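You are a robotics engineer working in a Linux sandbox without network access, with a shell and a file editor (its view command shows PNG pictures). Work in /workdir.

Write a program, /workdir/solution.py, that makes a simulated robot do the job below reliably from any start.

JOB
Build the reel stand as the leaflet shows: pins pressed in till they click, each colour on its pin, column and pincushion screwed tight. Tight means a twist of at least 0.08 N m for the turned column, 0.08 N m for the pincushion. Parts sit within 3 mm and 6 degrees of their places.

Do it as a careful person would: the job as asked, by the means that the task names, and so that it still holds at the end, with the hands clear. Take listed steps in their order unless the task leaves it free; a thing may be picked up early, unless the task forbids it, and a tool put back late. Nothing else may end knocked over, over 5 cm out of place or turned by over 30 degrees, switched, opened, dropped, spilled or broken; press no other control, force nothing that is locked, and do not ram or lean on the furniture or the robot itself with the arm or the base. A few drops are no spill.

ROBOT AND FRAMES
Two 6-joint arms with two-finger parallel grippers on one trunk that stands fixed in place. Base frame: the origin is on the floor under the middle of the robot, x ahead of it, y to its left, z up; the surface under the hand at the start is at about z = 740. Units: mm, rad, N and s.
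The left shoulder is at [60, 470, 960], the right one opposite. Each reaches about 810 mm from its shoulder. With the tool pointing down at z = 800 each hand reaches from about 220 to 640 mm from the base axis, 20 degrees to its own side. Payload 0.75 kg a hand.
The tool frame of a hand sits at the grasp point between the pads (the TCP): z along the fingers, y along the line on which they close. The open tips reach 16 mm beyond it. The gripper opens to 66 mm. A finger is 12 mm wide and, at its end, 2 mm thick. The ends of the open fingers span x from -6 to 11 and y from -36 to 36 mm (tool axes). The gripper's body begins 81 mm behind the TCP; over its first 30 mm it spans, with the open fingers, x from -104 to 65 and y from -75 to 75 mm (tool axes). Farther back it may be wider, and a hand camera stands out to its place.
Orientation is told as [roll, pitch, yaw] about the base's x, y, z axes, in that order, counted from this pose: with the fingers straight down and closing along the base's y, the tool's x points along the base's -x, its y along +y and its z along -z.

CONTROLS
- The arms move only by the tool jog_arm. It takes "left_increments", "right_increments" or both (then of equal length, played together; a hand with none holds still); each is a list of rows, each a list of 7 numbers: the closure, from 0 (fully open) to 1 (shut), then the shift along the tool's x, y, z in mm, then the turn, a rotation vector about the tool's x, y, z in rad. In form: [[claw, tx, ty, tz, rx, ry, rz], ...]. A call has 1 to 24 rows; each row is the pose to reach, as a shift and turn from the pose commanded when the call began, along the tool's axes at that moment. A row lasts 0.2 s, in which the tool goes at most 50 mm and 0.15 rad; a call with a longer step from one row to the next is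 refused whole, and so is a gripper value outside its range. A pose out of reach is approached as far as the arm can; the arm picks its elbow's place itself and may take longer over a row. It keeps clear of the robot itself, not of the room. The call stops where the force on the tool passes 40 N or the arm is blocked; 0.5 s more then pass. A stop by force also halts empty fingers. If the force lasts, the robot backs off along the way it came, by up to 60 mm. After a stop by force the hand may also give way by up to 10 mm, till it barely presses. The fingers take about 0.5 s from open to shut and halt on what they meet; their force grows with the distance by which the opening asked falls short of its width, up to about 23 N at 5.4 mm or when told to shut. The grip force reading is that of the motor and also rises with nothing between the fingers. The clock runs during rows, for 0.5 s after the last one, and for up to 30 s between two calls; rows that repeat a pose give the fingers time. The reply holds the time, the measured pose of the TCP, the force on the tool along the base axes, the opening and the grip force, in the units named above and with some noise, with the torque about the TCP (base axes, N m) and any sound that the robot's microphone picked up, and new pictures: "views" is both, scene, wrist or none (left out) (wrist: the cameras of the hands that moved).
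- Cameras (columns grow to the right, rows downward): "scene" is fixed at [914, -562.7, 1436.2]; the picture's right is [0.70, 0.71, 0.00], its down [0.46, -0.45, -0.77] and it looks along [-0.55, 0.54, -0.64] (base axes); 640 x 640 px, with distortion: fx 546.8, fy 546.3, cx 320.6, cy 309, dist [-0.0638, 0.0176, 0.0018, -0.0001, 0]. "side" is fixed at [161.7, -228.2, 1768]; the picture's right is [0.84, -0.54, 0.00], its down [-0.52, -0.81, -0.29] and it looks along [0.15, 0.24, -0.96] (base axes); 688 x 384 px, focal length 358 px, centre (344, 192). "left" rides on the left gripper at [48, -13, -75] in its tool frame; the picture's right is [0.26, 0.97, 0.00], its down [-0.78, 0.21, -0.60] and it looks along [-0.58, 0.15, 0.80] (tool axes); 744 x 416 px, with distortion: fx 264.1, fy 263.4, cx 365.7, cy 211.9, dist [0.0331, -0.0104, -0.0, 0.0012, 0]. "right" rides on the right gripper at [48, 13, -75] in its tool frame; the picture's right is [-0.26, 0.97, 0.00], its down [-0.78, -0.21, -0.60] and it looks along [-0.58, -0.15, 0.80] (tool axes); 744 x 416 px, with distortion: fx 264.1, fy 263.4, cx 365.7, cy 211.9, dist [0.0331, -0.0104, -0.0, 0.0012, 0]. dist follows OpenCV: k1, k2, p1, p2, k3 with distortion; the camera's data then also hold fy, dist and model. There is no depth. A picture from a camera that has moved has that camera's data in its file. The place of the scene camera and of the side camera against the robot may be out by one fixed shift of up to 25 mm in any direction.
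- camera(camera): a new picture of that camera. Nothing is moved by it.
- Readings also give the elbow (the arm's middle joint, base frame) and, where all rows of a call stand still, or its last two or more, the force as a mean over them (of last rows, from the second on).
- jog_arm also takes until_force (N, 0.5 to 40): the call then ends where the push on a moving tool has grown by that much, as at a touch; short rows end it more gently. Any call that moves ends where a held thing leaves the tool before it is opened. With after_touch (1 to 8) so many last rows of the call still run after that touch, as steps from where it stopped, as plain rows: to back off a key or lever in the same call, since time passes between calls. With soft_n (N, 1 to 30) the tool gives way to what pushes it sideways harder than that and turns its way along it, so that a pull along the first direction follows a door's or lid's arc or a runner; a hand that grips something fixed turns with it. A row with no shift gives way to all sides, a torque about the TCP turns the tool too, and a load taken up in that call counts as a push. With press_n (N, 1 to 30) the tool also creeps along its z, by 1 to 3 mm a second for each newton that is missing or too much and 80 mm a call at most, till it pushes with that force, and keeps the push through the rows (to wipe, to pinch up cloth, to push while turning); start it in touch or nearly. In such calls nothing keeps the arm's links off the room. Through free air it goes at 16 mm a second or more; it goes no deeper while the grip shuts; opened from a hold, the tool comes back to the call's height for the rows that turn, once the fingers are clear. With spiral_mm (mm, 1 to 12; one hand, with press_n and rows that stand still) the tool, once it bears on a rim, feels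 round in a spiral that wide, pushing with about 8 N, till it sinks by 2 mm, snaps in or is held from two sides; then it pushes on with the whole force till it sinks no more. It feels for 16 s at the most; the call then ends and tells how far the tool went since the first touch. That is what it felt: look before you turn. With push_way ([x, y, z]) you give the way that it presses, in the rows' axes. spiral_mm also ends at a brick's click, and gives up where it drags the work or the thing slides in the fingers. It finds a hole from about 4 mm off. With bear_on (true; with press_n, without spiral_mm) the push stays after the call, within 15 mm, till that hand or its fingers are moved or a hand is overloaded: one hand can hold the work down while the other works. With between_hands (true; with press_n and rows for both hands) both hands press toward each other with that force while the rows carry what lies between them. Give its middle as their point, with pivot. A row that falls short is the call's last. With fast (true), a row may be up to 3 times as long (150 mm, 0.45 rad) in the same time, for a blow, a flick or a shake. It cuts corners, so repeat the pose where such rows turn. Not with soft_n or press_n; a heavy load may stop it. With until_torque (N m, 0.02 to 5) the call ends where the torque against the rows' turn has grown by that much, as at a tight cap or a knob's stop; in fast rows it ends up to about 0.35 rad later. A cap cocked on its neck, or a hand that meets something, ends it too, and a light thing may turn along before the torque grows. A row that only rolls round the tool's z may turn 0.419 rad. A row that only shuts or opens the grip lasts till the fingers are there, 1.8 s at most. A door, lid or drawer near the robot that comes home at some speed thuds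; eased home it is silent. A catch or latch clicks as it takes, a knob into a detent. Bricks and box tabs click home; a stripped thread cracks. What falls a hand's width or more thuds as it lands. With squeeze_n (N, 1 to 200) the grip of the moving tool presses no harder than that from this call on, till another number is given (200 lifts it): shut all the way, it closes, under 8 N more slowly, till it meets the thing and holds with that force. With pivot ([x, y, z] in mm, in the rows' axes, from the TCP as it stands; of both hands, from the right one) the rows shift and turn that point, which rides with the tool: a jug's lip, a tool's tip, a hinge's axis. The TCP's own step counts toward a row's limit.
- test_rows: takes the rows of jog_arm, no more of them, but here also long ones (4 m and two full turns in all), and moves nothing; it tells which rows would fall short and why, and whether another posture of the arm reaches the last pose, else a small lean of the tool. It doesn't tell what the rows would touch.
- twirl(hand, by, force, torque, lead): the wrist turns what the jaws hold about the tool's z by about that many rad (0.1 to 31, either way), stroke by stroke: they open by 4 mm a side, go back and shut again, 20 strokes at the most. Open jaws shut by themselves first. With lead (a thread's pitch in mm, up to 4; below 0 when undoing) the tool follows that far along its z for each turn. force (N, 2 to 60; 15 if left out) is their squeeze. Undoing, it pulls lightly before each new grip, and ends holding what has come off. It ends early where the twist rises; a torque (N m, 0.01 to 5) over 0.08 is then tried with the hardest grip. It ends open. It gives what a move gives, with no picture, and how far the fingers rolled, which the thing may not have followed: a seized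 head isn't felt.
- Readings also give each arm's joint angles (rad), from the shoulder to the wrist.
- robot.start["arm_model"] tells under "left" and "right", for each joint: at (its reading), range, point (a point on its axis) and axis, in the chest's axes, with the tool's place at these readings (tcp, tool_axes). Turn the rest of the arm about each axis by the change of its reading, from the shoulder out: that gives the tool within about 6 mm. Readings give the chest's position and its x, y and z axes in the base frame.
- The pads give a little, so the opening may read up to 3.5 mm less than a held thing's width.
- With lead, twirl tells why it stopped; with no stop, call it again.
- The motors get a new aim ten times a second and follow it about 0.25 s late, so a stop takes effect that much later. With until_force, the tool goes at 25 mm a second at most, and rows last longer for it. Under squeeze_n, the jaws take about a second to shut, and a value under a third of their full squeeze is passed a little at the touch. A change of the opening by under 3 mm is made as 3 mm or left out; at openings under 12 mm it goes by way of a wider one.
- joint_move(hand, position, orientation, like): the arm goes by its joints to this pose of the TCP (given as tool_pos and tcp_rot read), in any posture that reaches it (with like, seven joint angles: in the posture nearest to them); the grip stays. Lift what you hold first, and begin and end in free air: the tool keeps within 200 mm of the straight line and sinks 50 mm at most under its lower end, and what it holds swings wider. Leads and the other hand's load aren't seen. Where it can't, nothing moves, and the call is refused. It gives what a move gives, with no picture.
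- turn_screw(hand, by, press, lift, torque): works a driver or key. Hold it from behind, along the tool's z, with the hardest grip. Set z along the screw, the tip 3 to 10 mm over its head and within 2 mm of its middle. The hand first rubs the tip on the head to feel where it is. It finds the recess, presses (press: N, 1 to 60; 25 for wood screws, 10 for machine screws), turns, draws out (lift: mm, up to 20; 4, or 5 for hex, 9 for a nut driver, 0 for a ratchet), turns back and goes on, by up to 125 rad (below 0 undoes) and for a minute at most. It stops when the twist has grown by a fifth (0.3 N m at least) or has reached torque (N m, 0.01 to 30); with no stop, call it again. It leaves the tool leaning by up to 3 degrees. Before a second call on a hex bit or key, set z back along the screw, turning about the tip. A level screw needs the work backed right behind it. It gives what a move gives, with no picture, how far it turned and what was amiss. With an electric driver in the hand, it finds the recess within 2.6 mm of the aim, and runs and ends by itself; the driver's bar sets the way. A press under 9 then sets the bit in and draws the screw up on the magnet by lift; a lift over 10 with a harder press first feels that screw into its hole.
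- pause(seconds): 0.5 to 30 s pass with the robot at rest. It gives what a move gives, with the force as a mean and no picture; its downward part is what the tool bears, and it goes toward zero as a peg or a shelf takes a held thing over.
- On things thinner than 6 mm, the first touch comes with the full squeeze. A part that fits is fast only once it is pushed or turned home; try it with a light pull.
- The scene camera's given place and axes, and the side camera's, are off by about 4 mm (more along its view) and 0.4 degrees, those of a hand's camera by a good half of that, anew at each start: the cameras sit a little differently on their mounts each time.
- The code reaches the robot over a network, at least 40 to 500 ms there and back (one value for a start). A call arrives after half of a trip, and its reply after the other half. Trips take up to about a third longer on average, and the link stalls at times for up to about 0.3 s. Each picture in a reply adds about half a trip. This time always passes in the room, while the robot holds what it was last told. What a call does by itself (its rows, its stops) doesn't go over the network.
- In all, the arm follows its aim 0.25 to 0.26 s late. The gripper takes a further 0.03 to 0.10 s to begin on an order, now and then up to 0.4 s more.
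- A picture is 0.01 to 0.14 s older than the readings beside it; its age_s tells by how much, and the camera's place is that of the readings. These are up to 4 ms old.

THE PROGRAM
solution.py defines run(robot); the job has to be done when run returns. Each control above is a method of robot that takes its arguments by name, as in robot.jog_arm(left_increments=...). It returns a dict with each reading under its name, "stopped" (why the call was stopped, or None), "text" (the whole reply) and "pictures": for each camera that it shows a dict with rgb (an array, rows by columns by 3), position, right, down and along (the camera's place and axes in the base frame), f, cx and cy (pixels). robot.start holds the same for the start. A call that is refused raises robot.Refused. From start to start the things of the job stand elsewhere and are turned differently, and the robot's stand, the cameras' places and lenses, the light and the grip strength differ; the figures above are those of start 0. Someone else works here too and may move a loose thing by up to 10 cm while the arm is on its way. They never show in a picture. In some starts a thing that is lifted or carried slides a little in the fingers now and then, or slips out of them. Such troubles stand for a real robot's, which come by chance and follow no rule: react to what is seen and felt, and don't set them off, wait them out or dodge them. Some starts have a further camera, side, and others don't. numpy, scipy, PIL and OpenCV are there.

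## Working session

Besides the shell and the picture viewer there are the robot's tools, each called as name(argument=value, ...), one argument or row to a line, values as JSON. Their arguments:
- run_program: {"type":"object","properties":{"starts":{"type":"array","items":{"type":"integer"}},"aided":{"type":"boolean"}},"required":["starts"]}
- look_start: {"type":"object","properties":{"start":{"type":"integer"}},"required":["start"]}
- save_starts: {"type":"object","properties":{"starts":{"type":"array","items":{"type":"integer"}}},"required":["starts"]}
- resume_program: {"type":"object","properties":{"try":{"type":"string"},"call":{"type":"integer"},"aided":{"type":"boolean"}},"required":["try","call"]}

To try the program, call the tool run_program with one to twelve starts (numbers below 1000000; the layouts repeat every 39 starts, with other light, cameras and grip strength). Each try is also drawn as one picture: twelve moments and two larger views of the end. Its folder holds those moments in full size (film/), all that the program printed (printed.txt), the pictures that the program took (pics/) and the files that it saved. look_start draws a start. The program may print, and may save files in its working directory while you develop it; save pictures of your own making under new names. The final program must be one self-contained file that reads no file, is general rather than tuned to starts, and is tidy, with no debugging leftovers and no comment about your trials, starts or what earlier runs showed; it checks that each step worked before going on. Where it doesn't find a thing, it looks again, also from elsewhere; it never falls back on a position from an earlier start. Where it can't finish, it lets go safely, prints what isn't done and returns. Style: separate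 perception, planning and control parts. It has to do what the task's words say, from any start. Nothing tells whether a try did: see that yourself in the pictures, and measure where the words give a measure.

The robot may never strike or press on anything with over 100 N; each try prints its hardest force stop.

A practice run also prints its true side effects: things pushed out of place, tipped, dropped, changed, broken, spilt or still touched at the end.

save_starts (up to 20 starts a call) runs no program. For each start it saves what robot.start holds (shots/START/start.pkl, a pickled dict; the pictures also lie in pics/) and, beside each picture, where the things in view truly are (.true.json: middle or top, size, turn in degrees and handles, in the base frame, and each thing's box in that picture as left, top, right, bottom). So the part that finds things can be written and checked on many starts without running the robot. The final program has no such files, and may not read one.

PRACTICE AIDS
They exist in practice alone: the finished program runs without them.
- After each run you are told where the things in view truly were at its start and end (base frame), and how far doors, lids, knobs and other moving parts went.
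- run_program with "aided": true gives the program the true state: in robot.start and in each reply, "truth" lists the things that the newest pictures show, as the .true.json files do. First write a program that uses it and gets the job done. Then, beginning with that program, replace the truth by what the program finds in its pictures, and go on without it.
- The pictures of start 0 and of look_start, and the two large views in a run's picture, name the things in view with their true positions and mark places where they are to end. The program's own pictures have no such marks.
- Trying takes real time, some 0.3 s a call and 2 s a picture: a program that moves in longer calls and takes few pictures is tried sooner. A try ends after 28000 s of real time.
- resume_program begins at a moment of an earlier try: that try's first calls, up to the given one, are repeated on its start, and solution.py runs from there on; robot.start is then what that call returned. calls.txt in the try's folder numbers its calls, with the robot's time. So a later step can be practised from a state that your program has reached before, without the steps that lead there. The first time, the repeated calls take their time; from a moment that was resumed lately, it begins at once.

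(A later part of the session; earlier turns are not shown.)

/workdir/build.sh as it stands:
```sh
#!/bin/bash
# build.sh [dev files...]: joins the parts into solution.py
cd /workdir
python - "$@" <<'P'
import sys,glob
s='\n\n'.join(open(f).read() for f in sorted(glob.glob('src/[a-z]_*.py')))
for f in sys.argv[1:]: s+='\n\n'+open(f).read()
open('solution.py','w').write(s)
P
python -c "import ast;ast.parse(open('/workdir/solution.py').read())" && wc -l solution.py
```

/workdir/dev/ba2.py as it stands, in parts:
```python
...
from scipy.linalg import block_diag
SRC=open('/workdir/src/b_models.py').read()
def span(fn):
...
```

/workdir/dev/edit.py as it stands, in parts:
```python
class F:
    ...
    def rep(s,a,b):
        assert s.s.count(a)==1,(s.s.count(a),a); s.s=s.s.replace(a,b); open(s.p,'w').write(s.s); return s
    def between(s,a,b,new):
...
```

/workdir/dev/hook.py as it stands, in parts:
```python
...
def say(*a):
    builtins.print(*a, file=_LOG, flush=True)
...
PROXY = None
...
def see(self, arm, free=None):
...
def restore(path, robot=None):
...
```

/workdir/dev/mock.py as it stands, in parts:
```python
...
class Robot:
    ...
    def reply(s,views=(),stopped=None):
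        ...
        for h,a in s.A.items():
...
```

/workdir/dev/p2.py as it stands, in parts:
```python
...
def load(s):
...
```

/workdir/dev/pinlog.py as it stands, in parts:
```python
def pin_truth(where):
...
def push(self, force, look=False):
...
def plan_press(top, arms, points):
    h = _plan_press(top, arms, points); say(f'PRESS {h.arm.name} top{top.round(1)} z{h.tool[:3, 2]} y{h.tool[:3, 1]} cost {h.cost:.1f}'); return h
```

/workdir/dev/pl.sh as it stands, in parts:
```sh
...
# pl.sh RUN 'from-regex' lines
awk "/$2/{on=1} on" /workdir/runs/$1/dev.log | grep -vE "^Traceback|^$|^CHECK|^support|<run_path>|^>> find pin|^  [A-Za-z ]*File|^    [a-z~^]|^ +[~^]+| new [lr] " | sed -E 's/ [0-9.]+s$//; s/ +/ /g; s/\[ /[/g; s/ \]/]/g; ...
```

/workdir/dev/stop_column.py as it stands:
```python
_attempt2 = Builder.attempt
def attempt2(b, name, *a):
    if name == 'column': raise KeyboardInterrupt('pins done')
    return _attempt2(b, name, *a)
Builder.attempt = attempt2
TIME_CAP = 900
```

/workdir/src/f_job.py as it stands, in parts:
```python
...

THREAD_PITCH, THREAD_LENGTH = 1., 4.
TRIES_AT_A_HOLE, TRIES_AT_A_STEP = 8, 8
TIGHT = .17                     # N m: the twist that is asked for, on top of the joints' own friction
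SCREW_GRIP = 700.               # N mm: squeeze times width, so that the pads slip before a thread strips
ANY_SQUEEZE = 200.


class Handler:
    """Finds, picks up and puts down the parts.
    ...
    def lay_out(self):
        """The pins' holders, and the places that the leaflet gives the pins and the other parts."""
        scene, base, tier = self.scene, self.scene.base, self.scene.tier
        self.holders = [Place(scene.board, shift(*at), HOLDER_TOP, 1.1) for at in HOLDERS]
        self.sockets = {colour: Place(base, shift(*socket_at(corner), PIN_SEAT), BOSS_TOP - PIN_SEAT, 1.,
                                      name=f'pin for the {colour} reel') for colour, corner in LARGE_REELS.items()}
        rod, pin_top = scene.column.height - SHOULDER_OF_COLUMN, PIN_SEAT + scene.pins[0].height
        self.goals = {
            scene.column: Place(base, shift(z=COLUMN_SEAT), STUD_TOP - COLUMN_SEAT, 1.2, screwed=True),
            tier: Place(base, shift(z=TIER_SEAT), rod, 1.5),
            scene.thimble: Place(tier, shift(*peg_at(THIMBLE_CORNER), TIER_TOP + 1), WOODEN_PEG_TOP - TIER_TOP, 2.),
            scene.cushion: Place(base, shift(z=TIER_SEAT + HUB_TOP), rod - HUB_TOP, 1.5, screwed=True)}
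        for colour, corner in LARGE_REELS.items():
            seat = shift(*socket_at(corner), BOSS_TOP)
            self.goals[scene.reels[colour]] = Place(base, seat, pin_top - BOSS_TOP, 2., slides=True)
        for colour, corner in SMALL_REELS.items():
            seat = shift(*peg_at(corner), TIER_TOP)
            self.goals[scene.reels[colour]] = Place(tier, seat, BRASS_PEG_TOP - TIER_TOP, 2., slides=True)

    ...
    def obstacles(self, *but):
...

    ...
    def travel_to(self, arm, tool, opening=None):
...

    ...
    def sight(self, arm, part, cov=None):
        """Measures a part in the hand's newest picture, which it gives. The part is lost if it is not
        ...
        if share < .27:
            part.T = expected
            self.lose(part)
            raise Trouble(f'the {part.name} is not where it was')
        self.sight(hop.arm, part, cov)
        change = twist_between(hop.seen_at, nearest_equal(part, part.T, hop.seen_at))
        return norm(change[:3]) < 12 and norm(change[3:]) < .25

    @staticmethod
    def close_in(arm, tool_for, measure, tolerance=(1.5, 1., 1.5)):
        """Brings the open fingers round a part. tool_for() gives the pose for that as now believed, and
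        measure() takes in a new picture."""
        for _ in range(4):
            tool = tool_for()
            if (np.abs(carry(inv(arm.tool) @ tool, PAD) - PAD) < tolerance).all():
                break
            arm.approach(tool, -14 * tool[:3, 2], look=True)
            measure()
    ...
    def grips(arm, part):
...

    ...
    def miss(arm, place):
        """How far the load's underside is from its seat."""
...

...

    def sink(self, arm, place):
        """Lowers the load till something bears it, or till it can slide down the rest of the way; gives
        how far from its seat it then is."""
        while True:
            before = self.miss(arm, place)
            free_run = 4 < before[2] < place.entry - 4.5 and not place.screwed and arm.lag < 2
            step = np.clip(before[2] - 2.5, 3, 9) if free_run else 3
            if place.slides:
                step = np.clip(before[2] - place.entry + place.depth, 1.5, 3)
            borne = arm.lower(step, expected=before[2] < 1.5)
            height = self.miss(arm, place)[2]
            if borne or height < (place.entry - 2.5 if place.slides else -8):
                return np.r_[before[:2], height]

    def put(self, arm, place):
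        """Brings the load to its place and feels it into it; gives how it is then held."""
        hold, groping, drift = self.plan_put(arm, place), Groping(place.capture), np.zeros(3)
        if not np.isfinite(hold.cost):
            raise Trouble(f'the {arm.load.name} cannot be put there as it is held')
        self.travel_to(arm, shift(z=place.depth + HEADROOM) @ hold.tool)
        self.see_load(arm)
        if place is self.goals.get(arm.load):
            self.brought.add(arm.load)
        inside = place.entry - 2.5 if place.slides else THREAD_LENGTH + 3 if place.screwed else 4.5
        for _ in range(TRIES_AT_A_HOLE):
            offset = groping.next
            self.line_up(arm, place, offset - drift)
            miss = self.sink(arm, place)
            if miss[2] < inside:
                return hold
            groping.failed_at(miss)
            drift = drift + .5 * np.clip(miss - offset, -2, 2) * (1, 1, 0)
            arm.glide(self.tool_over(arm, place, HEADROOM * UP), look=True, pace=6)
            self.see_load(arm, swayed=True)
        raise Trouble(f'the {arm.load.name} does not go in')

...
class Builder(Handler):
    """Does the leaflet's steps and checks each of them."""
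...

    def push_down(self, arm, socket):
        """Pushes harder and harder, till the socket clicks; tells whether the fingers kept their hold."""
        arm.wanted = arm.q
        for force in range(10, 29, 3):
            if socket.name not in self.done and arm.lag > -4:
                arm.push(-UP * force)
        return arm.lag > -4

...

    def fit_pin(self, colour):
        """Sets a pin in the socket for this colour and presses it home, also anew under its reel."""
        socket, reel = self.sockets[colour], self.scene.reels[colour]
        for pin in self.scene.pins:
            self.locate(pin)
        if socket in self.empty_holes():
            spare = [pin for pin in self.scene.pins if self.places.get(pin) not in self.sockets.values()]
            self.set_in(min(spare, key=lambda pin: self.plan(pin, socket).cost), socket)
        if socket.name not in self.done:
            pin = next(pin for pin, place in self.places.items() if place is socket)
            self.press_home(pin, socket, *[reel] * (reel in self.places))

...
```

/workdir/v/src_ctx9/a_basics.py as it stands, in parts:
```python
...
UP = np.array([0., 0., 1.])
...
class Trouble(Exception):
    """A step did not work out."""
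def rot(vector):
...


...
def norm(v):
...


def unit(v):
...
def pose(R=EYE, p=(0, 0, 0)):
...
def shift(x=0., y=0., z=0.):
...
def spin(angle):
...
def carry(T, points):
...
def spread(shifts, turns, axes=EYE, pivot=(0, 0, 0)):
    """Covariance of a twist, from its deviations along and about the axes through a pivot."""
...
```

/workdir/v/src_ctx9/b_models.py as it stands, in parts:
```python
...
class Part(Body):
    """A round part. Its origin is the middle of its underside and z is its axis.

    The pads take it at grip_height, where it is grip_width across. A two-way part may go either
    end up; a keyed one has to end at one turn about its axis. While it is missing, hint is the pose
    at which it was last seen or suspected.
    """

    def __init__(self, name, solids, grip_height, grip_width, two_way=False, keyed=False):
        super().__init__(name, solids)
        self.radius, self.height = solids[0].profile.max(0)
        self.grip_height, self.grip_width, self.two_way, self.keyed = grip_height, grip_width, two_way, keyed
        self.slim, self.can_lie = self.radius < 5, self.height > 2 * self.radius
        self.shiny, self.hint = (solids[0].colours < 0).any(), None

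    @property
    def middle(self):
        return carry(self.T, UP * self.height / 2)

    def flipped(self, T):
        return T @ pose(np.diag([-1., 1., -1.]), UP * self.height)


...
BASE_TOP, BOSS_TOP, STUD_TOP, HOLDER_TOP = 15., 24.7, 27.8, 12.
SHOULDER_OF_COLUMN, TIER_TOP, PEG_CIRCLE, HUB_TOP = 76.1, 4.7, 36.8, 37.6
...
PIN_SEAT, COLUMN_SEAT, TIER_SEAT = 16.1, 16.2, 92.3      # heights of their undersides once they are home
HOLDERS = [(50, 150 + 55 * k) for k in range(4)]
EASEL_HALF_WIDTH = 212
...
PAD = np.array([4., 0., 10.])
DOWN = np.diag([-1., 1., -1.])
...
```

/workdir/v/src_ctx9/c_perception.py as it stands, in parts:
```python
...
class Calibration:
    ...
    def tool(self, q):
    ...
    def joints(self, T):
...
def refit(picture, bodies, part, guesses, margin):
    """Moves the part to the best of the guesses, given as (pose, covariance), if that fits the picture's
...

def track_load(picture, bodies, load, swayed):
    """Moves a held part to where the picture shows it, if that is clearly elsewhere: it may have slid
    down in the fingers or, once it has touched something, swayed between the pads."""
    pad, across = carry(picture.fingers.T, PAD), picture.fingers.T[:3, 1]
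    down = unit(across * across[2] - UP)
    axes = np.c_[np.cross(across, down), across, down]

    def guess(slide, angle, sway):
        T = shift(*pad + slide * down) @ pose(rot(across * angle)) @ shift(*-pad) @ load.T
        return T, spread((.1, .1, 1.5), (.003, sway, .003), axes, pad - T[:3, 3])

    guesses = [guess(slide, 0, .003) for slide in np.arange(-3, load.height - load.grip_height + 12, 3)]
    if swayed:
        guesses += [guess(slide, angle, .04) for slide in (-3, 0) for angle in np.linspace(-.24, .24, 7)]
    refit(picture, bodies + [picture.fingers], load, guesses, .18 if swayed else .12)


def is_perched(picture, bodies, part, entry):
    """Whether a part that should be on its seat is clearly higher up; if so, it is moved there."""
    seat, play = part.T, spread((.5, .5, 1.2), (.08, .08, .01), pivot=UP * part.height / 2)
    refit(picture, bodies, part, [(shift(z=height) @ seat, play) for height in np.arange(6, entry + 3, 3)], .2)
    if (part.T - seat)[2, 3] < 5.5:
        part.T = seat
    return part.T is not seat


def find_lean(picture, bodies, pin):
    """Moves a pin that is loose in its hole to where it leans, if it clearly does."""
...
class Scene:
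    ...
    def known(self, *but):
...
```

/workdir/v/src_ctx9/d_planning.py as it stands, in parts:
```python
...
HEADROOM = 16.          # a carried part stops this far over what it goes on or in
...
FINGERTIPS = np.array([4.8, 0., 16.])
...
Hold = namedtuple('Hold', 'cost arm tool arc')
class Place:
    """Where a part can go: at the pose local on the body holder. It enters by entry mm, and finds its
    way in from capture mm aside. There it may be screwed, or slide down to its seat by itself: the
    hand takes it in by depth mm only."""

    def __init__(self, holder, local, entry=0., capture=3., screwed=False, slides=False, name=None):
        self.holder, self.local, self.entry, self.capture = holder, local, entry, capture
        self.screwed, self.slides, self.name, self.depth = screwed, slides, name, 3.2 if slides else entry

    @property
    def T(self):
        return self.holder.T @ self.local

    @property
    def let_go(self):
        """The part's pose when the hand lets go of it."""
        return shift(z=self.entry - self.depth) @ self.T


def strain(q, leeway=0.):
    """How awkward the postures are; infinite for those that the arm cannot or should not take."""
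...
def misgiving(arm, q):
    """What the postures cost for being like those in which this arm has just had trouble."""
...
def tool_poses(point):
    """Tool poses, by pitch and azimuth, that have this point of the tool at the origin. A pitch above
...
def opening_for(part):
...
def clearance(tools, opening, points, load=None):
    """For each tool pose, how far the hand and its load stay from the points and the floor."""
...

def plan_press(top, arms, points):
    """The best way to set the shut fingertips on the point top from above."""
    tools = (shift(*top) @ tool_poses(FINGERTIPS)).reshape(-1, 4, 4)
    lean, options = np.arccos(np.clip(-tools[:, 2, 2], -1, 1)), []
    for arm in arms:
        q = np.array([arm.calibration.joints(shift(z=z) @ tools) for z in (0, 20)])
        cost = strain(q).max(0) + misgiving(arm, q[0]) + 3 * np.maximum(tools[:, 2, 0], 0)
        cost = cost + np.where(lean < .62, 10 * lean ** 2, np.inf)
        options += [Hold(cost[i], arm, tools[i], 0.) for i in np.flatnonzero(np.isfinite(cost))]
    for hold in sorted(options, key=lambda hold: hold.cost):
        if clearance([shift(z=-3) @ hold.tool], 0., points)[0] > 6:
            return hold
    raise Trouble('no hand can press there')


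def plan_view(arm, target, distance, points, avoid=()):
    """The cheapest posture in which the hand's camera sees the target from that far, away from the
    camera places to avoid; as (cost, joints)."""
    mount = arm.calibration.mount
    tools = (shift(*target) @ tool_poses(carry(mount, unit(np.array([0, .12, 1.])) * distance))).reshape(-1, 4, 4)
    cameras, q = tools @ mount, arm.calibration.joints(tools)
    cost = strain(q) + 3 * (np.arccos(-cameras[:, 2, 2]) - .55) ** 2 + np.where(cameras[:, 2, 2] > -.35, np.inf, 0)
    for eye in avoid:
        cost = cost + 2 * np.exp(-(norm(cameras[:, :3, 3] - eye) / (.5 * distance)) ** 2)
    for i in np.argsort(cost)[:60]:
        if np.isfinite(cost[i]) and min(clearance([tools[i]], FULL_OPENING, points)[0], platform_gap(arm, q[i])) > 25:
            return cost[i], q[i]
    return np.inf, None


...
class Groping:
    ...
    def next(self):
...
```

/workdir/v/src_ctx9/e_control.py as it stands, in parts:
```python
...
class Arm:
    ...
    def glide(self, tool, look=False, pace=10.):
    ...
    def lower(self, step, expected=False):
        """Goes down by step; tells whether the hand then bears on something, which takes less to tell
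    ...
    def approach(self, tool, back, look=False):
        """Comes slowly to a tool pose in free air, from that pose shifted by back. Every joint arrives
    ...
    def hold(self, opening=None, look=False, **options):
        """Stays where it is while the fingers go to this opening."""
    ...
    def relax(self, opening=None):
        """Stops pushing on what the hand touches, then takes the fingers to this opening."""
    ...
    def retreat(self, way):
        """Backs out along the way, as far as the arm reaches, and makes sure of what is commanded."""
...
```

```bash
cd /workdir; for r in 030_start250 030_start304 030_start259; do echo $r; grep  "!!!\|RESULT\|PRINT" runs/$r/dev.log | sed -E 's/ [0-9.]+s$//; s/ +/ /g; s/\[ /[/g; s/ \]/]/g; s/PIN \[[^]]*\] //; s/RESULT //' | cut -c1-150 | sed -n 1,14p; done; awk '/^PRESS/{on=1} on' runs/030_start304/dev.log | grep -E "PIN|push|hold|relax|approach" | sed -E 's/ [0-9.]+s$//; s/ +/ /g; s/\[ /[/g; s/ \]/]/g; s/PIN \[[^]]*\] //' | head -60
```

```text
030_start250
#63 jog_arm !!! None snap
lean 5 gap[-0.9 -0.1 2.7] open 3.6 grip 19.6 -> gap[-0.9 -0.1 2.7] open 3.6 held True click True
#138 jog_arm !!! None snap
lean 19 gap[0.1 -0.7 2.4] open 4.5 grip 20.4 -> gap[5.4 -0.5 5.1] open 4.8 held False click True
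#145 jog_arm !!! None pop
#146 jog_arm !!! None snap
#203 jog_arm !!! None snap
lean 0 gap[0.2 -0.2 2.3] open 3.9 grip 19.7 -> gap[0.2 -0.2 2.3] open 3.9 held True click True
lean 3 gap[1.6 -1. 3.4] open 4.5 grip 20.0 -> gap[6.6 -0. 11.5] open 4.8 held False click False
#259 jog_arm !!! None snap
lean 4 gap[2.9 -0.6 2.7] open 4.8 grip 20.6 -> gap[5.6 -0.6 5.6] open 4.8 held True click True
030_start304
lean 13 gap[0.2 -0.5 2.5] open 4.5 grip 23.2 -> gap[8.7 -0.6 12.7] open 4.9 held False click False
PRINT pin for the blue reel: the pin did not click
lean 14 gap[0.7 -0.4 2.1] open 4.5 grip 23.2 -> gap[4. 0.5 6.9] open 4.9 held False click False
lean 13 gap[0.5 -0.2 1.6] open 4.5 grip 23.0 -> gap[8.7 0.4 11.] open 4.9 held False click False
PRINT pin for the blue reel: the pin did not click
lean 14 gap[0.7 0.1 3.2] open 4.5 grip 23.7 -> gap[8.3 -0.5 11.] open 4.9 held False click False
lean 14 gap[-1.7 0.2 3.6] open 4.5 grip 23.3 -> gap[5.3 -0.4 11.9] open 4.9 held False click False
PRINT pin for the blue reel: the pin did not click
PRINT pin for the blue reel: the pin 4 is not where it was
lean 19 gap[0.7 0.1 2.8] open 4.9 grip 23.1 -> gap[5.1 -0.1 6.] open 4.9 held False click False
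lean 18 gap[1.6 -1.7 1.8] open 4.9 grip 23.6 -> gap[10.3 -0.2 10.7] open 4.9 held False click False
PRINT pin for the blue reel: the pin did not click
PRINT pin for the blue reel: the pin 4 is not where it was
lean 19 gap[-0. 0.3 4.8] open 4.9 grip 23.3 -> gap[7.7 -0.8 11.9] open 4.9 held False click False
030_start259
lean 14 gap[0.2 -0.4 1.5] open 4.6 grip 20.9 -> gap[6.7 -0.8 6.9] open 4.8 held False click False
lean 15 gap[-3. -0.7 3.5] open 4.5 grip 21.4 -> gap[1.1 -0.6 8.2] open 4.8 held False click False
PRINT pin for the blue reel: the pin did not click
lean 14 gap[1.2 -0.5 3.2] open 4.6 grip 21.2 -> gap[6.2 0.4 7.9] open 4.8 held False click False
lean 14 gap[-0.3 -0.9 2.8] open 4.5 grip 21.1 -> gap[8.3 0.3 12.] open 4.8 held False click False
PRINT pin for the blue reel: the pin did not click
lean 14 gap[-0.1 0.2 2.2] open 4.5 grip 21.1 -> gap[6. -1.3 8.7] open 5.0 held False click False
PRINT pin for the blue reel: the pin did not click
PRINT pin for the blue reel: the pin 1 is not where it was
lean 14 gap[-0.3 0.7 2.4] open 4.8 grip 21.1 -> gap[-8.5 0.3 11.4] open 4.8 held False click False
lean 14 gap[0.8 1.8 2.6] open 4.8 grip 20.4 -> gap[-5.5 0. 8.9] open 4.8 held False click False
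PRINT pin for the blue reel: the pin did not click
lean 19 gap[0.5 0.3 2.] open 4.6 grip 21.3 -> gap[6.2 -0.8 6.] open 5.0 held False click False
lean 19 gap[0.3 -0.9 2.9] open 4.6 grip 20.4 -> gap[9.9 -0.3 12.] open 5.0 held False click False
 rel[1. 0. 1.4] tilt 0
#64 t182 approach r err[-1.6 -0.1 -1.2] F[-5 -4 0] open19.9
 rel[1. 0. 1.4] tilt 0
#65 t184 approach r err[-1.7 -0.1 -0.8] F[-8 -4 0] open19.9
 rel[1. 0. 1.4] tilt 0
>> hold open 0.0 tips[44.6 -45.6 73.1]
>> relax pad[43.2 -47.1 79.] open 19.9
#68 t190 approach r err[0.3 0.3 -0.] F[-3 -1 0] open19.9
 rel[2. 1. 1.4] tilt 6
>> hold open 0.0 tips[46.8 -45.5 73.1]
>> relax pad[46. -46.3 79.1] open 19.9
#71 t195 approach r err[0.5 -0.1 -0.] F[-5 -2 1] open19.9
 rel[0. 0. 1.4] tilt 0
>> hold open 4.5 tips[45.6 -45.1 70.7]
#73 push -10 tips[44.5 -46.1 70.4] F[-4 -3 9]
#74 push -13 tips[44.8 -46.5 70.1] F[2 1 11]
#75 push -16 tips[43.8 -46.6 67.2] F[1 1 12]
#76 push -19 tips[40.4 -48.3 58.8] F[-1 0 11]
>> relax pad[40.2 -48.3 65.] open 19.9
#78 t206 approach r err[0.1 -1.4 -1.] F[-5 -3 0] open19.9
 rel[0. 0. 1.4] tilt 0
#79 t209 approach r err[-0.3 -0.2 -1.2] F[-7 -5 1] open19.9
 rel[0. 0. 1.4] tilt 0
#80 t212 approach r err[0.4 -0.6 -1.6] F[-7 -4 0] open19.9
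 rel[0. 0. 1.4] tilt 0
#81 t214 approach r err[-0.5 -0.1 -0.2] F[-7 -4 1] open19.9
 rel[0. 0. 1.4] tilt 0
>> hold open 0.0 tips[46.7 -44.5 72.5]
>> relax pad[47.4 -45.6 78.3] open 19.9
#84 t219 approach r err[-0.5 -0.1 0.1] F[-8 -4 0] open19.9
 rel[0. 0. 1.4] tilt 0
>> hold open 0.0 tips[46.3 -44.6 72.8]
>> relax pad[46.6 -44.9 83.3] open 19.9
>> relax pad[48.9 -44.5 86.4] open 19.9
 rel[2. 1. 1.4] tilt 5
>> relax pad[38.8 -49.9 128.4] open 19.9
 rel[2. 1. 1.4] tilt 5
#93 t236 approach r err[-1.2 -1.3 -1.1] F[-6 -3 0] open19.9
 rel[2. 1. 1.4] tilt 5
#94 t238 approach r err[-0.5 0.1 -2.1] F[-7 -5 1] open19.9
 rel[2. 1. 1.4] tilt 5
#95 t241 approach r err[0.6 0.2 1.] F[-4 -2 1] open19.9
 rel[2. 1. 1.4] tilt 5
#96 t243 approach r err[-1.6 1. -0.4] F[-7 -4 1] open19.9
 rel[2. 1. 1.4] tilt 5
>> hold open 0.0 tips[45.1 -44.1 73.2]
>> relax pad[45.6 -44.7 79.5] open 19.9
#99 t248 approach r err[-0.2 -0.2 -1.8] F[-7 -4 0] open19.9
 rel[-1. -2. 1.4] tilt 5
#100 t251 approach r err[-0.4 -0.2 -1.1] F[-7 -5 0] open19.9
 rel[-1. -2. 1.4] tilt 5
#101 t253 approach r err[0.1 -0.8 -1.6] F[-7 -5 0] open19.9
 rel[-1. -2. 1.4] tilt 5
#102 t256 approach r err[-0.8 0.3 -0.7] F[-7 -4 0] open19.9
 rel[-1. -2. 1.4] tilt 5
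>> hold open 4.5 tips[45.3 -44.5 70.9]
#104 push -10 tips[44.6 -45.6 70.2] F[0 0 8]
#105 push -13 tips[44.4 -45.7 70.] F[-4 -3 10]
#106 push -16 tips[43.4 -45.8 65.4] F[-2 -1 12]
>> relax pad[44.8 -46. 72.5] open 19.6
```

```bash
cd /workdir; cat > dev/y4.py <<'E'

def experiment(robot):
    b = restore('/workdir/runs/026_start284/state/0141.pkl'); sc = b.scene
    arm = b.arms[1]; arm.wanted = arm.q; arm.retreat(20 * UP); arm.troubled = []
    socket = b.sockets['green']
    pin = next(p for p, pl in b.places.items() if pl is socket)
    az = np.radians(45); u = np.array([np.cos(az), np.sin(az), 0]); v = np.cross(UP, u); axes = np.c_[u, v, UP]
    def top(): return carry(socket.T, UP * 58.1)
    def gap(point): return (axes.T @ (carry(arm.tool, point) - top())).round(1)
    def tilt(): return pin_truth(top())[-27:]
    def straighten(R):
        def at(h): return pose(R, top() + UP * h) @ shift(*-FINGERTIPS)
        arm.glide(at(12)); arm.hold(20., look=True); sc.see(arm)
        for _ in range(2): arm.approach(at(-14), 10 * UP)
        arm.hold(0., squeeze_n=200.); arm.wanted = arm.q
        if socket.name in b.done:
            for f in (4, 6, 8):
                if socket.name in b.done: arm.push(UP * f)
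        arm.push(-UP * 5)
        arm.relax(20.); arm.glide(at(12), look=True); sc.see(arm)
        return tilt()
    CORNER = np.array([10., 0, 16.])
    for mode, lean, roll, point, opening, offsets in (('notch', 25, 90, FINGERTIPS, 2.8, (0, 1.5, -1.5, 3, -3)), ('corner', 25, 0, CORNER, 0., (0, 1.2, -1.2, 2.4, -2.4))):
        R = rot(UP * az) @ rot((0, -np.radians(lean), 0)) @ rot(UP * np.radians(roll)) @ DOWN
        def over(h, d=0): return pose(R, top() + UP * h + d * u) @ shift(*-point)
        b.travel_to(arm, over(18), 20.); sc.see(arm)
        for d in offsets:
            t0 = straighten(R); arm.hold(opening)
            for _ in range(5):
                arm.approach(over(3, d), 10 * UP)
                if norm(gap(point)[:2] - (d, 0)) < .7: break
            g = [gap(point)]
            while True:
                borne = arm.lower(3, expected=gap(point)[2] < 1.5); g.append(gap(point))
                if borne or gap(point)[2] < -5: break
            arm.wanted = arm.q; p = []
            for f in range(10, 26, 3):
                if socket.name in b.done or gap(point)[2] < -5: break
                arm.push(-UP * f, look=True); p.append(f'\n     {f} {gap(point)} o{arm.opening} {tilt()}')
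            say('RESULT', mode, d, socket.name in b.done, t0, 'down', *g, *p)
            arm.relax(); arm.glide(over(12))
E
./build.sh dev/hook.py dev/pinlog.py dev/y4.py
```

```text
2505 solution.py
```

resume_program(
  try="026_start284",
  call=141,
  aided=true,
)

```text
start 284: the program ran to its end; ended at 742 s after 205 calls; force stops 0; side effects: none; picture: runs/031_start284/film.png
truly, at the start (base frame, mm): large reel middle [425.0, 127.0, 767.0], turned -146.0 degrees; large reel middle [485.0, 107.0, 767.0], turned 6.0 degrees; large reel middle [300.0, 150.0, 767.0], turned 165.0 degrees; large reel middle [446.0, 190.0, 767.0], turned 20.0 degrees; small reel middle [405.0, -334.0, 760.0], turned -115.0 degrees; small reel middle [525.0, -303.0, 760.0], turned 113.0 degrees; small reel middle [298.0, -202.0, 760.0], turned -107.0 degrees; upper tier middle [489.0, -409.0, 765.0], turned 95.0 degrees; silver thimble middle [429.0, -275.0, 757.0], turned 17.0 degrees; reel pin middle [543.0, 225.0, 774.0], turned -90.0 degrees; reel pin middle [543.0, 170.0, 774.0], turned -90.0 degrees; reel pin middle [543.0, 115.0, 774.0], turned -90.0 degrees; reel pin middle [543.0, 60.0, 774.0], turned -90.0 degrees; turned column middle [548.0, -230.0, 807.0], turned -90.0 degrees; pincushion middle [361.0, -106.0, 766.0], turned -3.0 degrees; stand parts board middle [448.0, -90.0, 749.0], turned -90.0 degrees
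truly, at the end (base frame, mm): large reel middle [425.0, 127.0, 767.0], turned -146.0 degrees; large reel middle [485.0, 107.0, 767.0], turned 6.0 degrees; large reel middle [300.0, 150.0, 767.0], turned 165.0 degrees; large reel middle [446.0, 190.0, 767.0], turned 20.0 degrees; small reel middle [405.0, -334.0, 760.0], turned -115.0 degrees; small reel middle [525.0, -303.0, 760.0], turned 113.0 degrees; small reel middle [298.0, -202.0, 760.0], turned -107.0 degrees; upper tier middle [489.0, -409.0, 765.0], turned 95.0 degrees; silver thimble middle [429.0, -275.0, 757.0], turned 17.0 degrees; reel pin middle [543.0, 225.0, 774.0], turned -90.0 degrees; reel pin middle [543.0, 170.0, 774.0], turned -90.0 degrees; reel pin middle [538.0, -136.0, 791.0], turned -138.0 degrees; reel pin middle [538.0, -44.0, 791.0], turned -26.0 degrees; turned column middle [548.0, -230.0, 807.0], turned -90.0 degrees; pincushion middle [361.0, -106.0, 766.0], turned -3.0 degrees; stand foot middle [494.0, -91.0, 760.0], turned -90.0 degrees
```

```bash
cd /workdir; r=$(ls -d runs/*_start284 | tail -1); grep -E "RESULT|^     [0-9]+ |Trace|Error|Trouble" $r/dev.log | sed -E 's/ +/ /g; s/\[ /[/g; s/ \]/]/g; s/[0-9. ]*\]? rel/ rel/g'
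```

```text
RESULT notch 0 True rel[1. 0. 1.4] tilt 0 down [-0.8 -0.1 3.4] [-0.9 -0.4 -0.7] [0.8 -0.7 -0.6] 
 10 [0.5 -0.8 -1.4] o rel[1. 0. 1.4] tilt 2 
 13 [0.2 -0.6 -1.6] o rel[1. 0. 0.4] tilt 2 
 16 [-1.9 -0.5 -2.5] o rel[0. 0. 0.4] tilt 0
RESULT notch 1.5 True rel[0. 0. 0.4] tilt 0 down [2. 0.5 3.3] [1.9 0.1 0.4] [2. 0.1 -1.8] [2.8 0.2 -2.] 
 10 [2.9 -0.2 -2.5] o rel[2. 1. 0.4] tilt 4 
 13 [1.6 0. -2.6] o rel[1. 0. 0.4] tilt 3 
 16 [0.1 0. -2.5] o rel[1. 0. 0.4] tilt 1
RESULT notch -1.5 True rel[0. 0. 0.4] tilt 0 down [0.3 0.6 5.7] [-1.3 1.4 -0.6] [-0.3 0.9 -0.6]
RESULT notch 3 True rel[1. 0. 0.4] tilt 0 down [2.9 -0.3 3.6] [2.9 -1.1 0.5] [3.6 -1. 0.4]
RESULT notch -3 True rel[1. 0. 0.4] tilt 0 down [-3.1 -0. 2.6] [-4.3 -0.3 -2.5] [-3.8 -0.2 -4.3] [-4. -0.3 -4.5]
RESULT corner 0 False rel[1. -1. -0.6] tilt 0 down [0.9 1.4 2.7] [0.2 1.2 -0.1] [1.3 0.7 -1.1] 
 10 [-2. 0.6 -6.9] o rel[-2. -2. 0.4] tilt 7
RESULT corner 1.2 False rel[-1. -2. 0.4] tilt 6 down [0.8 -0.1 3.1] [-0.5 -0.3 0.] [-2. -0.4 -5.6]
RESULT corner -1.2 False rel[-1. -2. 0.4] tilt 6 down [-0.8 0.4 3.7] [-2.4 0.1 -2.2] [-2.4 0.1 -4.9] [-1.3 -0.1 -7.2]
RESULT corner 2.4 False rel[-1. -2. 0.4] tilt 6 down [4.6 0.3 5.5] [4. -0.5 0.5] [2.8 -0.4 -2.3] [3.4 -0.6 -3.7] [3. -0.8 -7.7]
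RESULT corner -2.4 False rel[1. -1. 0.4] tilt 1 down [-3. 0.7 3.3] [-4.9 -0.7 -2.3] [-4.6 -0.7 -2.7] 
 10 [-6.2 -0.9 -4.4] o rel[2. 0. 0.4] tilt 3 
 13 [-15.6 -1.7 -21.4] o rel[0. 1. 0.4] tilt 5
```

```bash
cd /workdir; python - <<'E'
exec(open('dev/edit.py').read())
F('f_job.py').between('    def press_home','    def fit_pin','') 
s=open('src/f_job.py').read()
E
grep -n "def push_down" -A8 src/f_job.py; python - <<'E'
exec(open('/workdir/dev/edit.py').read())
f=F('f_job.py')
f.between('    def push_down','    def fit_pin','''    def come_over(self, pin, covers, opening, sideways):
        """Brings a hand over a pin, or what sticks out of its covers, and looks at it. Gives the arm, and
        a function for its tool pose with the fingertips at a height over the upright pin's top."""
        socket = self.places[pin]
        hold = plan_press(carry(socket.T, UP * pin.height), self.arms, self.obstacles(pin, *covers), opening, sideways)

        def over(height):
            return pose(hold.tool[:3, :3], carry(socket.T, UP * (pin.height + height))) @ shift(*-FINGERTIPS)

        self.travel_to(hold.arm, over(HEADROOM), opening)
        picture = self.scene.see(hold.arm)[0] if covers else self.sight(hold.arm, pin)
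        if not covers and any(arm.troubled for arm in self.arms):
            find_lean(picture, self.scene.known() + [picture.fingers], pin)
        return hold.arm, over

    def push_down(self, arm, socket, most):
        """Pushes harder and harder till the socket clicks; tells whether the hand kept its footing."""
        for force in np.arange(10, most, 3):
            if socket.name not in self.done and arm.lag > -5:
                arm.push(-UP * force)
        return arm.lag > -5

    def push_in_grip(self, pin, socket, covers):
        """Takes a pin near its top, sets it upright, and pushes it down as hard as the grip allows."""
        arm, over = self.come_over(pin, covers, opening_for(pin), sideways=False)
        lean, along = carry(pin.T - socket.T, UP * pin.height), np.cross(arm.tool[:3, 1], UP)
        pin.T = socket.T
        self.close_in(arm, partial(over, -3 if covers else -12), partial(self.scene.see, arm))
        arm.hold(0., squeeze_n=ANY_SQUEEZE)
        if self.grips(arm, pin):
            arm.wanted = arm.calibration.joints(shift(*-.8 * along * (along @ lean)) @ arm.tool)
            self.push_down(arm, socket, SLIP_PER_SQUEEZE * arm.squeeze)
        arm.relax(opening_for(pin))
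        arm.glide(over(HEADROOM))

    def push_on_top(self, pin, socket, covers):
        """Presses a pin down with the fingertips; tells whether they stayed on it. They are parted a
        little and lean only sideways, so that the pin's top lodges between them instead of skidding off."""
        arm, over = self.come_over(pin, covers, NOTCH, sideways=True)

        def gap():
            return (arm.tool - over(0))[:3, 3]

        for _ in range(6):
            arm.approach(over(4), 13 * UP)
            if norm(gap()[:2]) < 1:
                while not arm.lower(3, expected=gap()[2] < 2) and gap()[2] > -4:
                    pass
                if abs(gap() @ arm.tool[:3, 1]) < 1.8 and gap()[2] > -4:
                    break
        arm.wanted = arm.q
        bore_it = gap()[2] > -4 and self.push_down(arm, socket, 30)
        arm.relax()
        arm.glide(over(HEADROOM))
        return bore_it

''')
f.between('        if socket.name not in self.done:\n            pin = next','    @staticmethod\n    def stroke','''        pin, covers = next(pin for pin, place in self.places.items() if place is socket), [reel] * (reel in self.places)
        if socket.name not in self.done:
            self.push_in_grip(pin, socket, covers)
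        firm = socket.name not in self.done and self.push_on_top(pin, socket, covers)
        if socket.name not in self.done and not (covers and firm):
            raise Trouble('the pin did not click')

''')
f.rep('''ANY_SQUEEZE = 200.
''','''ANY_SQUEEZE = 200.
SLIP_PER_SQUEEZE = .67          # how hard a held pin can be pushed, for each newton of the grip
NOTCH = 2.8                     # the opening at which a pin's top does not pass between the fingertips
''')
f.between('    def sink(self','    def put(self','''    def sink(self, arm, place):
        """Lowers the load till something bears it, or till it can slide down the rest of the way; gives
        how far from its seat it then is. Once it has entered, a little rubbing does not stop it."""
        while True:
            before = self.miss(arm, place)
            free_run = 4 < before[2] < place.entry - 4.5 and not place.screwed and arm.lag < 2
            step = np.clip(before[2] - 2.5, 3, 9) if free_run else 3
            if place.slides:
                step = np.clip(before[2] - place.entry + place.depth, 1.5, 3)
            borne = arm.lower(step, expected=before[2] < 1.5)
            height = self.miss(arm, place)[2]
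            rubs = place.inside < height < place.entry - 2 and arm.lag < 5.5
            if borne and not rubs or height < (place.inside if place.slides else -8):
                return np.r_[before[:2], height]

''')
f.rep('''        inside = place.entry - 2.5 if place.slides else THREAD_LENGTH + 3 if place.screwed else 4.5
''','')
f.rep('''            if miss[2] < inside:
''','''            if miss[2] < place.inside and norm(miss[:2]) < place.capture + 3:
''')
f.rep('''THREAD_PITCH, THREAD_LENGTH = 1., 4.
''','')
f.rep('pin_top - BOSS_TOP, 2., slides=True)','pin_top - BOSS_TOP, 2., slides=3.2)')
f.rep('BRASS_PEG_TOP - TIER_TOP, 2., slides=True)','BRASS_PEG_TOP - TIER_TOP, 2., slides=7.5)')
F('b_models.py').rep('''HOLDERS = [''','''THREAD_PITCH, THREAD_LENGTH = 1., 4.
HOLDERS = [''')
p=F('d_planning.py')
p.between('    """Where a part can go','    @property','''    """Where a part can go: at the pose local on the body holder. It enters by entry mm, and finds its
    way in from capture mm aside. There it may be screwed, or it slides down to its seat by itself once it
    has entered by so many mm. The hand takes it in by depth, and it is in from the height inside on."""

    def __init__(self, holder, local, entry=0., capture=3., screwed=False, slides=0., name=None):
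        self.holder, self.local, self.entry, self.capture = holder, local, entry, capture
        self.screwed, self.slides, self.name, self.depth = screwed, slides, name, slides or entry
        self.inside = entry - .8 * slides if slides else THREAD_LENGTH + 3 if screwed else 4.5

''')
p.between('def plan_press','def plan_view','''def plan_press(top, arms, points, opening, sideways):
    """The best way to bring the fingertips to the point top from above. Where the hand has to lean, it
    does so sideways (toward one of its fingers) or not, as told."""
    rolls = (-np.pi / 2, np.pi / 2) if sideways else (0.,)
    tools = np.array([shift(*top) @ tool_poses(np.zeros(3)) @ spin(roll) @ shift(*-FINGERTIPS) for roll in rolls])
    tools, options = tools.reshape(-1, 4, 4), []
    lean = np.arccos(np.clip(-tools[:, 2, 2], -1, 1))
    for arm in arms:
        q = np.array([arm.calibration.joints(shift(z=z) @ tools) for z in (-10, 20)])
        cost = strain(q).max(0) + misgiving(arm, q[0]) + 3 * np.maximum(tools[:, 2, 0], 0)
        cost = cost + np.where(lean < .62, 10 * lean ** 2, np.inf)
        options += [Hold(cost[i], arm, tools[i], 0.) for i in np.flatnonzero(np.isfinite(cost))]
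    for hold in sorted(options, key=lambda hold: hold.cost):
        if clearance([shift(z=-6) @ hold.tool], opening, points)[0] > 4:
            return hold
    raise Trouble('no hand can press there')


''')
F('e_control.py').rep('''    @property
    def twist(self):''','''    @property
    def squeeze(self):
        return self.reply[self.name + '_grasp_force']

    @property
    def twist(self):''')
F('c_perception.py').between('def track_load','def is_perched','''def track_load(picture, bodies, load, swayed):
    """Moves a held part to where the picture shows it, if that is clearly elsewhere: it may have slid
    down in the fingers or, once it has touched something, swayed between the pads. For a pin these two
    look much alike, and after a touch the sway is far the likelier."""
    pad, across = carry(picture.fingers.T, PAD), picture.fingers.T[:3, 1]
    down = unit(across * across[2] - UP)
    axes, bodies = np.c_[np.cross(across, down), across, down], bodies + [picture.fingers]

    def guess(slide, angle, play, sway):
        T = shift(*pad + slide * down) @ pose(rot(across * angle)) @ shift(*-pad) @ load.T
        return T, spread((.1, .1, play), (.003, sway, .003), axes, pad - T[:3, 3])

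    angles = np.linspace(-.24, .24, 7) if swayed else []
    if swayed and load.slim and refit(picture, bodies, load, [guess(0, angle, .15, .04) for angle in angles], .1):
        return
    slides = np.arange(0 if load.slim else -3, load.height - load.grip_height + 12, 3)
    guesses = [guess(slide, 0, 1.5, .003) for slide in slides]
    if not load.slim:
        guesses += [guess(slide, angle, 1.5, .04) for slide in (-3, 0) for angle in angles]
    refit(picture, bodies, load, guesses, .18 if swayed else .12)


''')
E
cat > dev/y3.py <<'E'

_push_down = Builder.push_down
def push_down(b, arm, socket, most):
    top = carry(socket.T, UP * 57); gap = lambda: (arm.tool[:3, :3].T @ (carry(arm.tool, FINGERTIPS) - top)).round(1)
    g, o = gap(), arm.opening; n = PROXY.n; r = _push_down(b, arm, socket, most)
    say(f'RESULT {sys._getframe(1).f_code.co_name[5:]} {socket.name[12:15]} {arm.name[0]} lean {np.degrees(np.arccos(-arm.tool[2, 2])):.0f} gap{g} grip {arm.squeeze:.0f} -> gap{gap()} open {arm.opening} n {PROXY.n - n} held {r} click {socket.name in b.done}'); return r
Builder.push_down = push_down
E
sed -i 's/^def plan_press(top, arms, points):/def plan_press(top, *a):/; s/h = _plan_press(top, arms, points)/h = _plan_press(top, *a)/' dev/pinlog.py
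./build.sh; python dev/names.py; ./build.sh dev/hook.py dev/pinlog.py dev/stop_column.py dev/y3.py; sed -n '/def fit_pin/,/def stroke/p' src/f_job.py
```

```text
418:    def push_down(self, arm, socket):
419-        """Pushes harder and harder, till the socket clicks; tells whether the fingers kept their hold."""
420-        arm.wanted = arm.q
421-        for force in range(10, 29, 3):
422-            if socket.name not in self.done and arm.lag > -4:
423-                arm.push(-UP * force)
424-        return arm.lag > -4
425-
426-    def fit_pin(self, colour):
2323 solution.py
unused ['run']
unused methods/attrs []
unknown attrs ['BASE_PLAY', 'CELL', 'LASTING', 'LOCAL', 'TIER_PLAY', 'arc', 'arm', 'seen_at']
long lines []
2519 solution.py
    def fit_pin(self, colour):
        """Sets a pin in the socket for this colour and presses it home, also anew under its reel."""
        socket, reel = self.sockets[colour], self.scene.reels[colour]
        for pin in self.scene.pins:
            self.locate(pin)
        if socket in self.empty_holes():
            spare = [pin for pin in self.scene.pins if self.places.get(pin) not in self.sockets.values()]
            self.set_in(min(spare, key=lambda pin: self.plan(pin, socket).cost), socket)
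        pin, covers = next(pin for pin, place in self.places.items() if place is socket), [reel] * (reel in self.places)
        if socket.name not in self.done:
            self.push_in_grip(pin, socket, covers)
        firm = socket.name not in self.done and self.push_on_top(pin, socket, covers)
        if socket.name not in self.done and not (covers and firm):
            raise Trouble('the pin did not click')

    @staticmethod
    def stroke(arm, axis, arc):
```

```bash
cd /workdir; python - <<'E'
exec(open('/workdir/dev/edit.py').read())
f=F('f_job.py')
f.rep('norm(miss[:2]) < place.capture + 3:','norm((miss - offset)[:2]) < 4.5:')
E
cat >> dev/stop_column.py <<'E'
import traceback as _tb
_fe = _tb.format_exc
class traceback:
    format_exc = staticmethod(lambda: 'pins done' if 'pins done' in _fe()[-30:] else _fe())
E
./build.sh dev/hook.py dev/pinlog.py dev/stop_column.py dev/y3.py
```

```text
2523 solution.py
```

run_program(
  starts=[304,259,302,221],
  aided=true,
)

```text
start 304: the program ran to its end; ended at 639 s after 264 calls; force stops 0; side effects: none; picture: runs/032_start304/film.png
truly, at the start (base frame, mm): large reel middle [426.0, 90.0, 767.0], turned 13.0 degrees; large reel middle [509.0, 193.0, 767.0], turned 47.0 degrees; large reel middle [345.0, 204.0, 767.0], turned -142.0 degrees; large reel middle [415.0, 243.0, 767.0], turned 4.0 degrees; small reel middle [492.0, -458.0, 760.0], turned 169.0 degrees; small reel middle [326.0, -372.0, 754.0], turned -76.0 degrees; small reel middle [342.0, 15.0, 760.0], turned -23.0 degrees; upper tier middle [637.0, -347.0, 765.0], turned -42.0 degrees; silver thimble middle [533.0, -228.0, 757.0], turned -175.0 degrees; reel pin middle [593.0, 225.0, 774.0], turned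 -90.0 degrees; reel pin middle [593.0, 170.0, 774.0], turned -90.0 degrees; reel pin middle [593.0, 115.0, 774.0], turned -90.0 degrees; reel pin middle [593.0, 60.0, 774.0], turned -90.0 degrees; turned column middle [598.0, -230.0, 807.0], turned -90.0 degrees; pincushion middle [396.0, -97.0, 766.0], turned -10.0 degrees; stand parts board middle [498.0, -90.0, 749.0], turned -90.0 degrees
truly, at the end (base frame, mm): large reel middle [426.0, 90.0, 767.0], turned 13.0 degrees; large reel middle [509.0, 193.0, 767.0], turned 47.0 degrees; large reel middle [345.0, 204.0, 767.0], turned -142.0 degrees; large reel middle [415.0, 243.0, 767.0], turned 4.0 degrees; small reel middle [492.0, -458.0, 760.0], turned 169.0 degrees; small reel middle [326.0, -372.0, 754.0], turned -76.0 degrees; small reel middle [342.0, 15.0, 760.0], turned -23.0 degrees; upper tier middle [637.0, -347.0, 765.0], turned -42.0 degrees; silver thimble middle [533.0, -228.0, 757.0], turned -175.0 degrees; reel pin middle [499.0, -46.0, 791.0], turned 178.0 degrees; reel pin middle [499.0, -136.0, 791.0], turned 135.0 degrees; reel pin middle [589.0, -45.0, 791.0], turned -131.0 degrees; reel pin middle [589.0, -135.0, 791.0], turned -135.0 degrees; turned column middle [598.0, -230.0, 807.0], turned -90.0 degrees; pincushion middle [396.0, -97.0, 766.0], turned -10.0 degrees; stand foot middle [544.0, -90.0, 760.0], turned -90.0 degrees
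pins done

start 259: the program ran to its end; ended at 902 s after 337 calls; force stops 0; side effects: rs pin2 is still touched; picture: runs/032_start259/film.png
truly, at the start (base frame, mm): large reel middle [354.0, 283.0, 767.0], turned 155.0 degrees; large reel middle [463.0, 279.0, 767.0], turned -151.0 degrees; large reel middle [479.0, 114.0, 767.0], turned -95.0 degrees; large reel middle [540.0, 256.0, 767.0], turned 123.0 degrees; small reel middle [368.0, -374.0, 760.0], turned -136.0 degrees; small reel middle [361.0, -290.0, 760.0], turned 163.0 degrees; small reel middle [525.0, -229.0, 760.0], turned -85.0 degrees; upper tier middle [525.0, -361.0, 765.0], turned 123.0 degrees; silver thimble middle [377.0, -74.0, 757.0], turned -41.0 degrees; reel pin middle [593.0, 225.0, 774.0], turned -90.0 degrees; reel pin middle [593.0, 170.0, 774.0], turned -90.0 degrees; reel pin middle [593.0, 115.0, 774.0], turned -90.0 degrees; reel pin middle [593.0, 60.0, 774.0], turned -90.0 degrees; turned column middle [598.0, -230.0, 807.0], turned -90.0 degrees; pincushion middle [407.0, 71.0, 766.0], turned 71.0 degrees; stand parts board middle [498.0, -90.0, 749.0], turned -90.0 degrees
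truly, at the end (base frame, mm): large reel middle [354.0, 283.0, 767.0], turned 155.0 degrees; large reel middle [463.0, 279.0, 767.0], turned -151.0 degrees; large reel middle [479.0, 114.0, 767.0], turned -95.0 degrees; large reel middle [489.0, 202.0, 767.0], turned 129.0 degrees; small reel middle [368.0, -374.0, 760.0], turned -136.0 degrees; small reel middle [361.0, -290.0, 760.0], turned 163.0 degrees; small reel middle [525.0, -229.0, 760.0], turned -85.0 degrees; upper tier middle [525.0, -361.0, 765.0], turned 123.0 degrees; silver thimble middle [377.0, -74.0, 757.0], turned -41.0 degrees; reel pin middle [588.0, -46.0, 791.0], turned -99.0 degrees; reel pin middle [588.0, -136.0, 791.0], turned -179.0 degrees; reel pin middle [432.0, -399.0, 777.0], turned -47.0 degrees; reel pin middle [498.0, -135.0, 791.0], turned -135.0 degrees; turned column middle [598.0, -230.0, 807.0], turned -90.0 degrees; pincushion middle [407.0, 71.0, 766.0], turned 71.0 degrees; stand parts board middle [498.0, -90.0, 749.0], turned -90.0 degrees
pin for the blue reel: the pin did not click
pin for the blue reel: the pin 1 is not where it was
pin for the red reel: the pin 1 is not where it was
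pin for the red reel: the pin 1 is not where it was
pin for the red reel: the pin 1 is not where it was
pin for the red reel: the pin 1 is not where it was
pin for the red reel: the pin 1 is not where it was
pin for the red reel: the pin 1 is not where it was
pin for the red reel: the pin 1 cannot be put there as it is held
lf.robot, control)(**arguments))
               ~~~~~~~~~~~~~~~~~~~~~~~~~~~~^^^^^^^^^^^^^
  File "solution.py", line 2352, in call
    if s.last['time'] > globals().get('TIME_CAP', 3000) or os.path.exists('/workdir/STOP'): raise KeyboardInterrupt('cap')
                                                                                            ^^^^^^^^^^^^^^^^^^^^^^^^^^^^^^
KeyboardInterrupt: cap

start 302: the program ran to its end; ended at 467 s after 168 calls; force stops 0; side effects: none; picture: runs/032_start302/film.png
truly, at the start (base frame, mm): large reel middle [343.0, 182.0, 767.0], turned 89.0 degrees; large reel middle [440.0, 311.0, 767.0], turned 150.0 degrees; large reel middle [379.0, 315.0, 767.0], turned -105.0 degrees; large reel middle [331.0, -57.0, 767.0], turned 119.0 degrees; small reel middle [320.0, -403.0, 760.0], turned -76.0 degrees; small reel middle [396.0, -357.0, 760.0], turned -172.0 degrees; small reel middle [400.0, -186.0, 760.0], turned -159.0 degrees; upper tier middle [505.0, -379.0, 765.0], turned -77.0 degrees; silver thimble middle [299.0, 59.0, 757.0], turned 110.0 degrees; reel pin middle [543.0, 275.0, 774.0], turned -90.0 degrees; reel pin middle [543.0, 220.0, 774.0], turned -90.0 degrees; reel pin middle [543.0, 165.0, 774.0], turned -90.0 degrees; reel pin middle [543.0, 110.0, 774.0], turned -90.0 degrees; turned column middle [548.0, -180.0, 807.0], turned -90.0 degrees; pincushion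 middle [453.0, 99.0, 766.0], turned -141.0 degrees; stand parts board middle [448.0, -40.0, 749.0], turned -90.0 degrees
truly, at the end (base frame, mm): large reel middle [343.0, 182.0, 767.0], turned 89.0 degrees; large reel middle [440.0, 311.0, 767.0], turned 150.0 degrees; large reel middle [379.0, 315.0, 767.0], turned -106.0 degrees; large reel middle [331.0, -57.0, 767.0], turned 119.0 degrees; small reel middle [320.0, -403.0, 760.0], turned -76.0 degrees; small reel middle [396.0, -357.0, 760.0], turned -173.0 degrees; small reel middle [400.0, -186.0, 760.0], turned -159.0 degrees; upper tier middle [505.0, -379.0, 765.0], turned -77.0 degrees; silver thimble middle [299.0, 59.0, 757.0], turned 110.0 degrees; reel pin middle [448.0, 4.0, 791.0], turned -104.0 degrees; reel pin middle [448.0, -86.0, 791.0], turned -180.0 degrees; reel pin middle [538.0, -86.0, 791.0], turned -142.0 degrees; reel pin middle [538.0, 4.0, 791.0], turned -120.0 degrees; turned column middle [548.0, -180.0, 807.0], turned -90.0 degrees; pincushion middle [453.0, 99.0, 766.0], turned -141.0 degrees; stand foot middle [493.0, -41.0, 760.0], turned -90.0 degrees
pins done

start 221: the program ran to its end; ended at 584 s after 239 calls; force stops 0; side effects: none; picture: runs/032_start221/film.png
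truly, at the start (base frame, mm): large reel middle [388.0, 237.0, 767.0], turned -90.0 degrees; large reel middle [374.0, 5.0, 767.0], turned -22.0 degrees; large reel middle [342.0, 137.0, 767.0], turned 38.0 degrees; large reel middle [455.0, 279.0, 767.0], turned -33.0 degrees; small reel middle [466.0, -490.0, 751.0], turned -173.0 degrees; small reel middle [485.0, -313.0, 760.0], turned -117.0 degrees; small reel middle [427.0, -143.0, 760.0], turned 93.0 degrees; upper tier middle [396.0, -349.0, 765.0], turned -169.0 degrees; silver thimble middle [348.0, -149.0, 757.0], turned -172.0 degrees; reel pin middle [593.0, 225.0, 774.0], turned -90.0 degrees; reel pin middle [593.0, 170.0, 774.0], turned -90.0 degrees; reel pin middle [593.0, 115.0, 774.0], turned -90.0 degrees; reel pin middle [593.0, 60.0, 774.0], turned -90.0 degrees; turned column middle [598.0, -230.0, 807.0], turned -90.0 degrees; pincushion middle [420.0, -83.0, 766.0], turned -111.0 degrees; stand parts board middle [498.0, -90.0, 749.0], turned -90.0 degrees
truly, at the end (base frame, mm): large reel middle [388.0, 237.0, 767.0], turned -90.0 degrees; large reel middle [374.0, 5.0, 767.0], turned -22.0 degrees; large reel middle [342.0, 137.0, 767.0], turned 38.0 degrees; large reel middle [455.0, 279.0, 767.0], turned -33.0 degrees; small reel middle [466.0, -490.0, 751.0], turned -173.0 degrees; small reel middle [485.0, -313.0, 760.0], turned -117.0 degrees; small reel middle [427.0, -143.0, 760.0], turned 93.0 degrees; upper tier middle [396.0, -349.0, 765.0], turned -169.0 degrees; silver thimble middle [348.0, -149.0, 757.0], turned -171.0 degrees; reel pin middle [499.0, -45.0, 791.0], turned -62.0 degrees; reel pin middle [499.0, -135.0, 791.0], turned -46.0 degrees; reel pin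 middle [589.0, -45.0, 791.0], turned 180.0 degrees; reel pin middle [589.0, -135.0, 791.0], turned -103.0 degrees; turned column middle [598.0, -230.0, 807.0], turned -90.0 degrees; pincushion middle [420.0, -83.0, 766.0], turned -111.0 degrees; stand foot middle [544.0, -90.0, 760.0], turned -90.0 degrees
pins done
```

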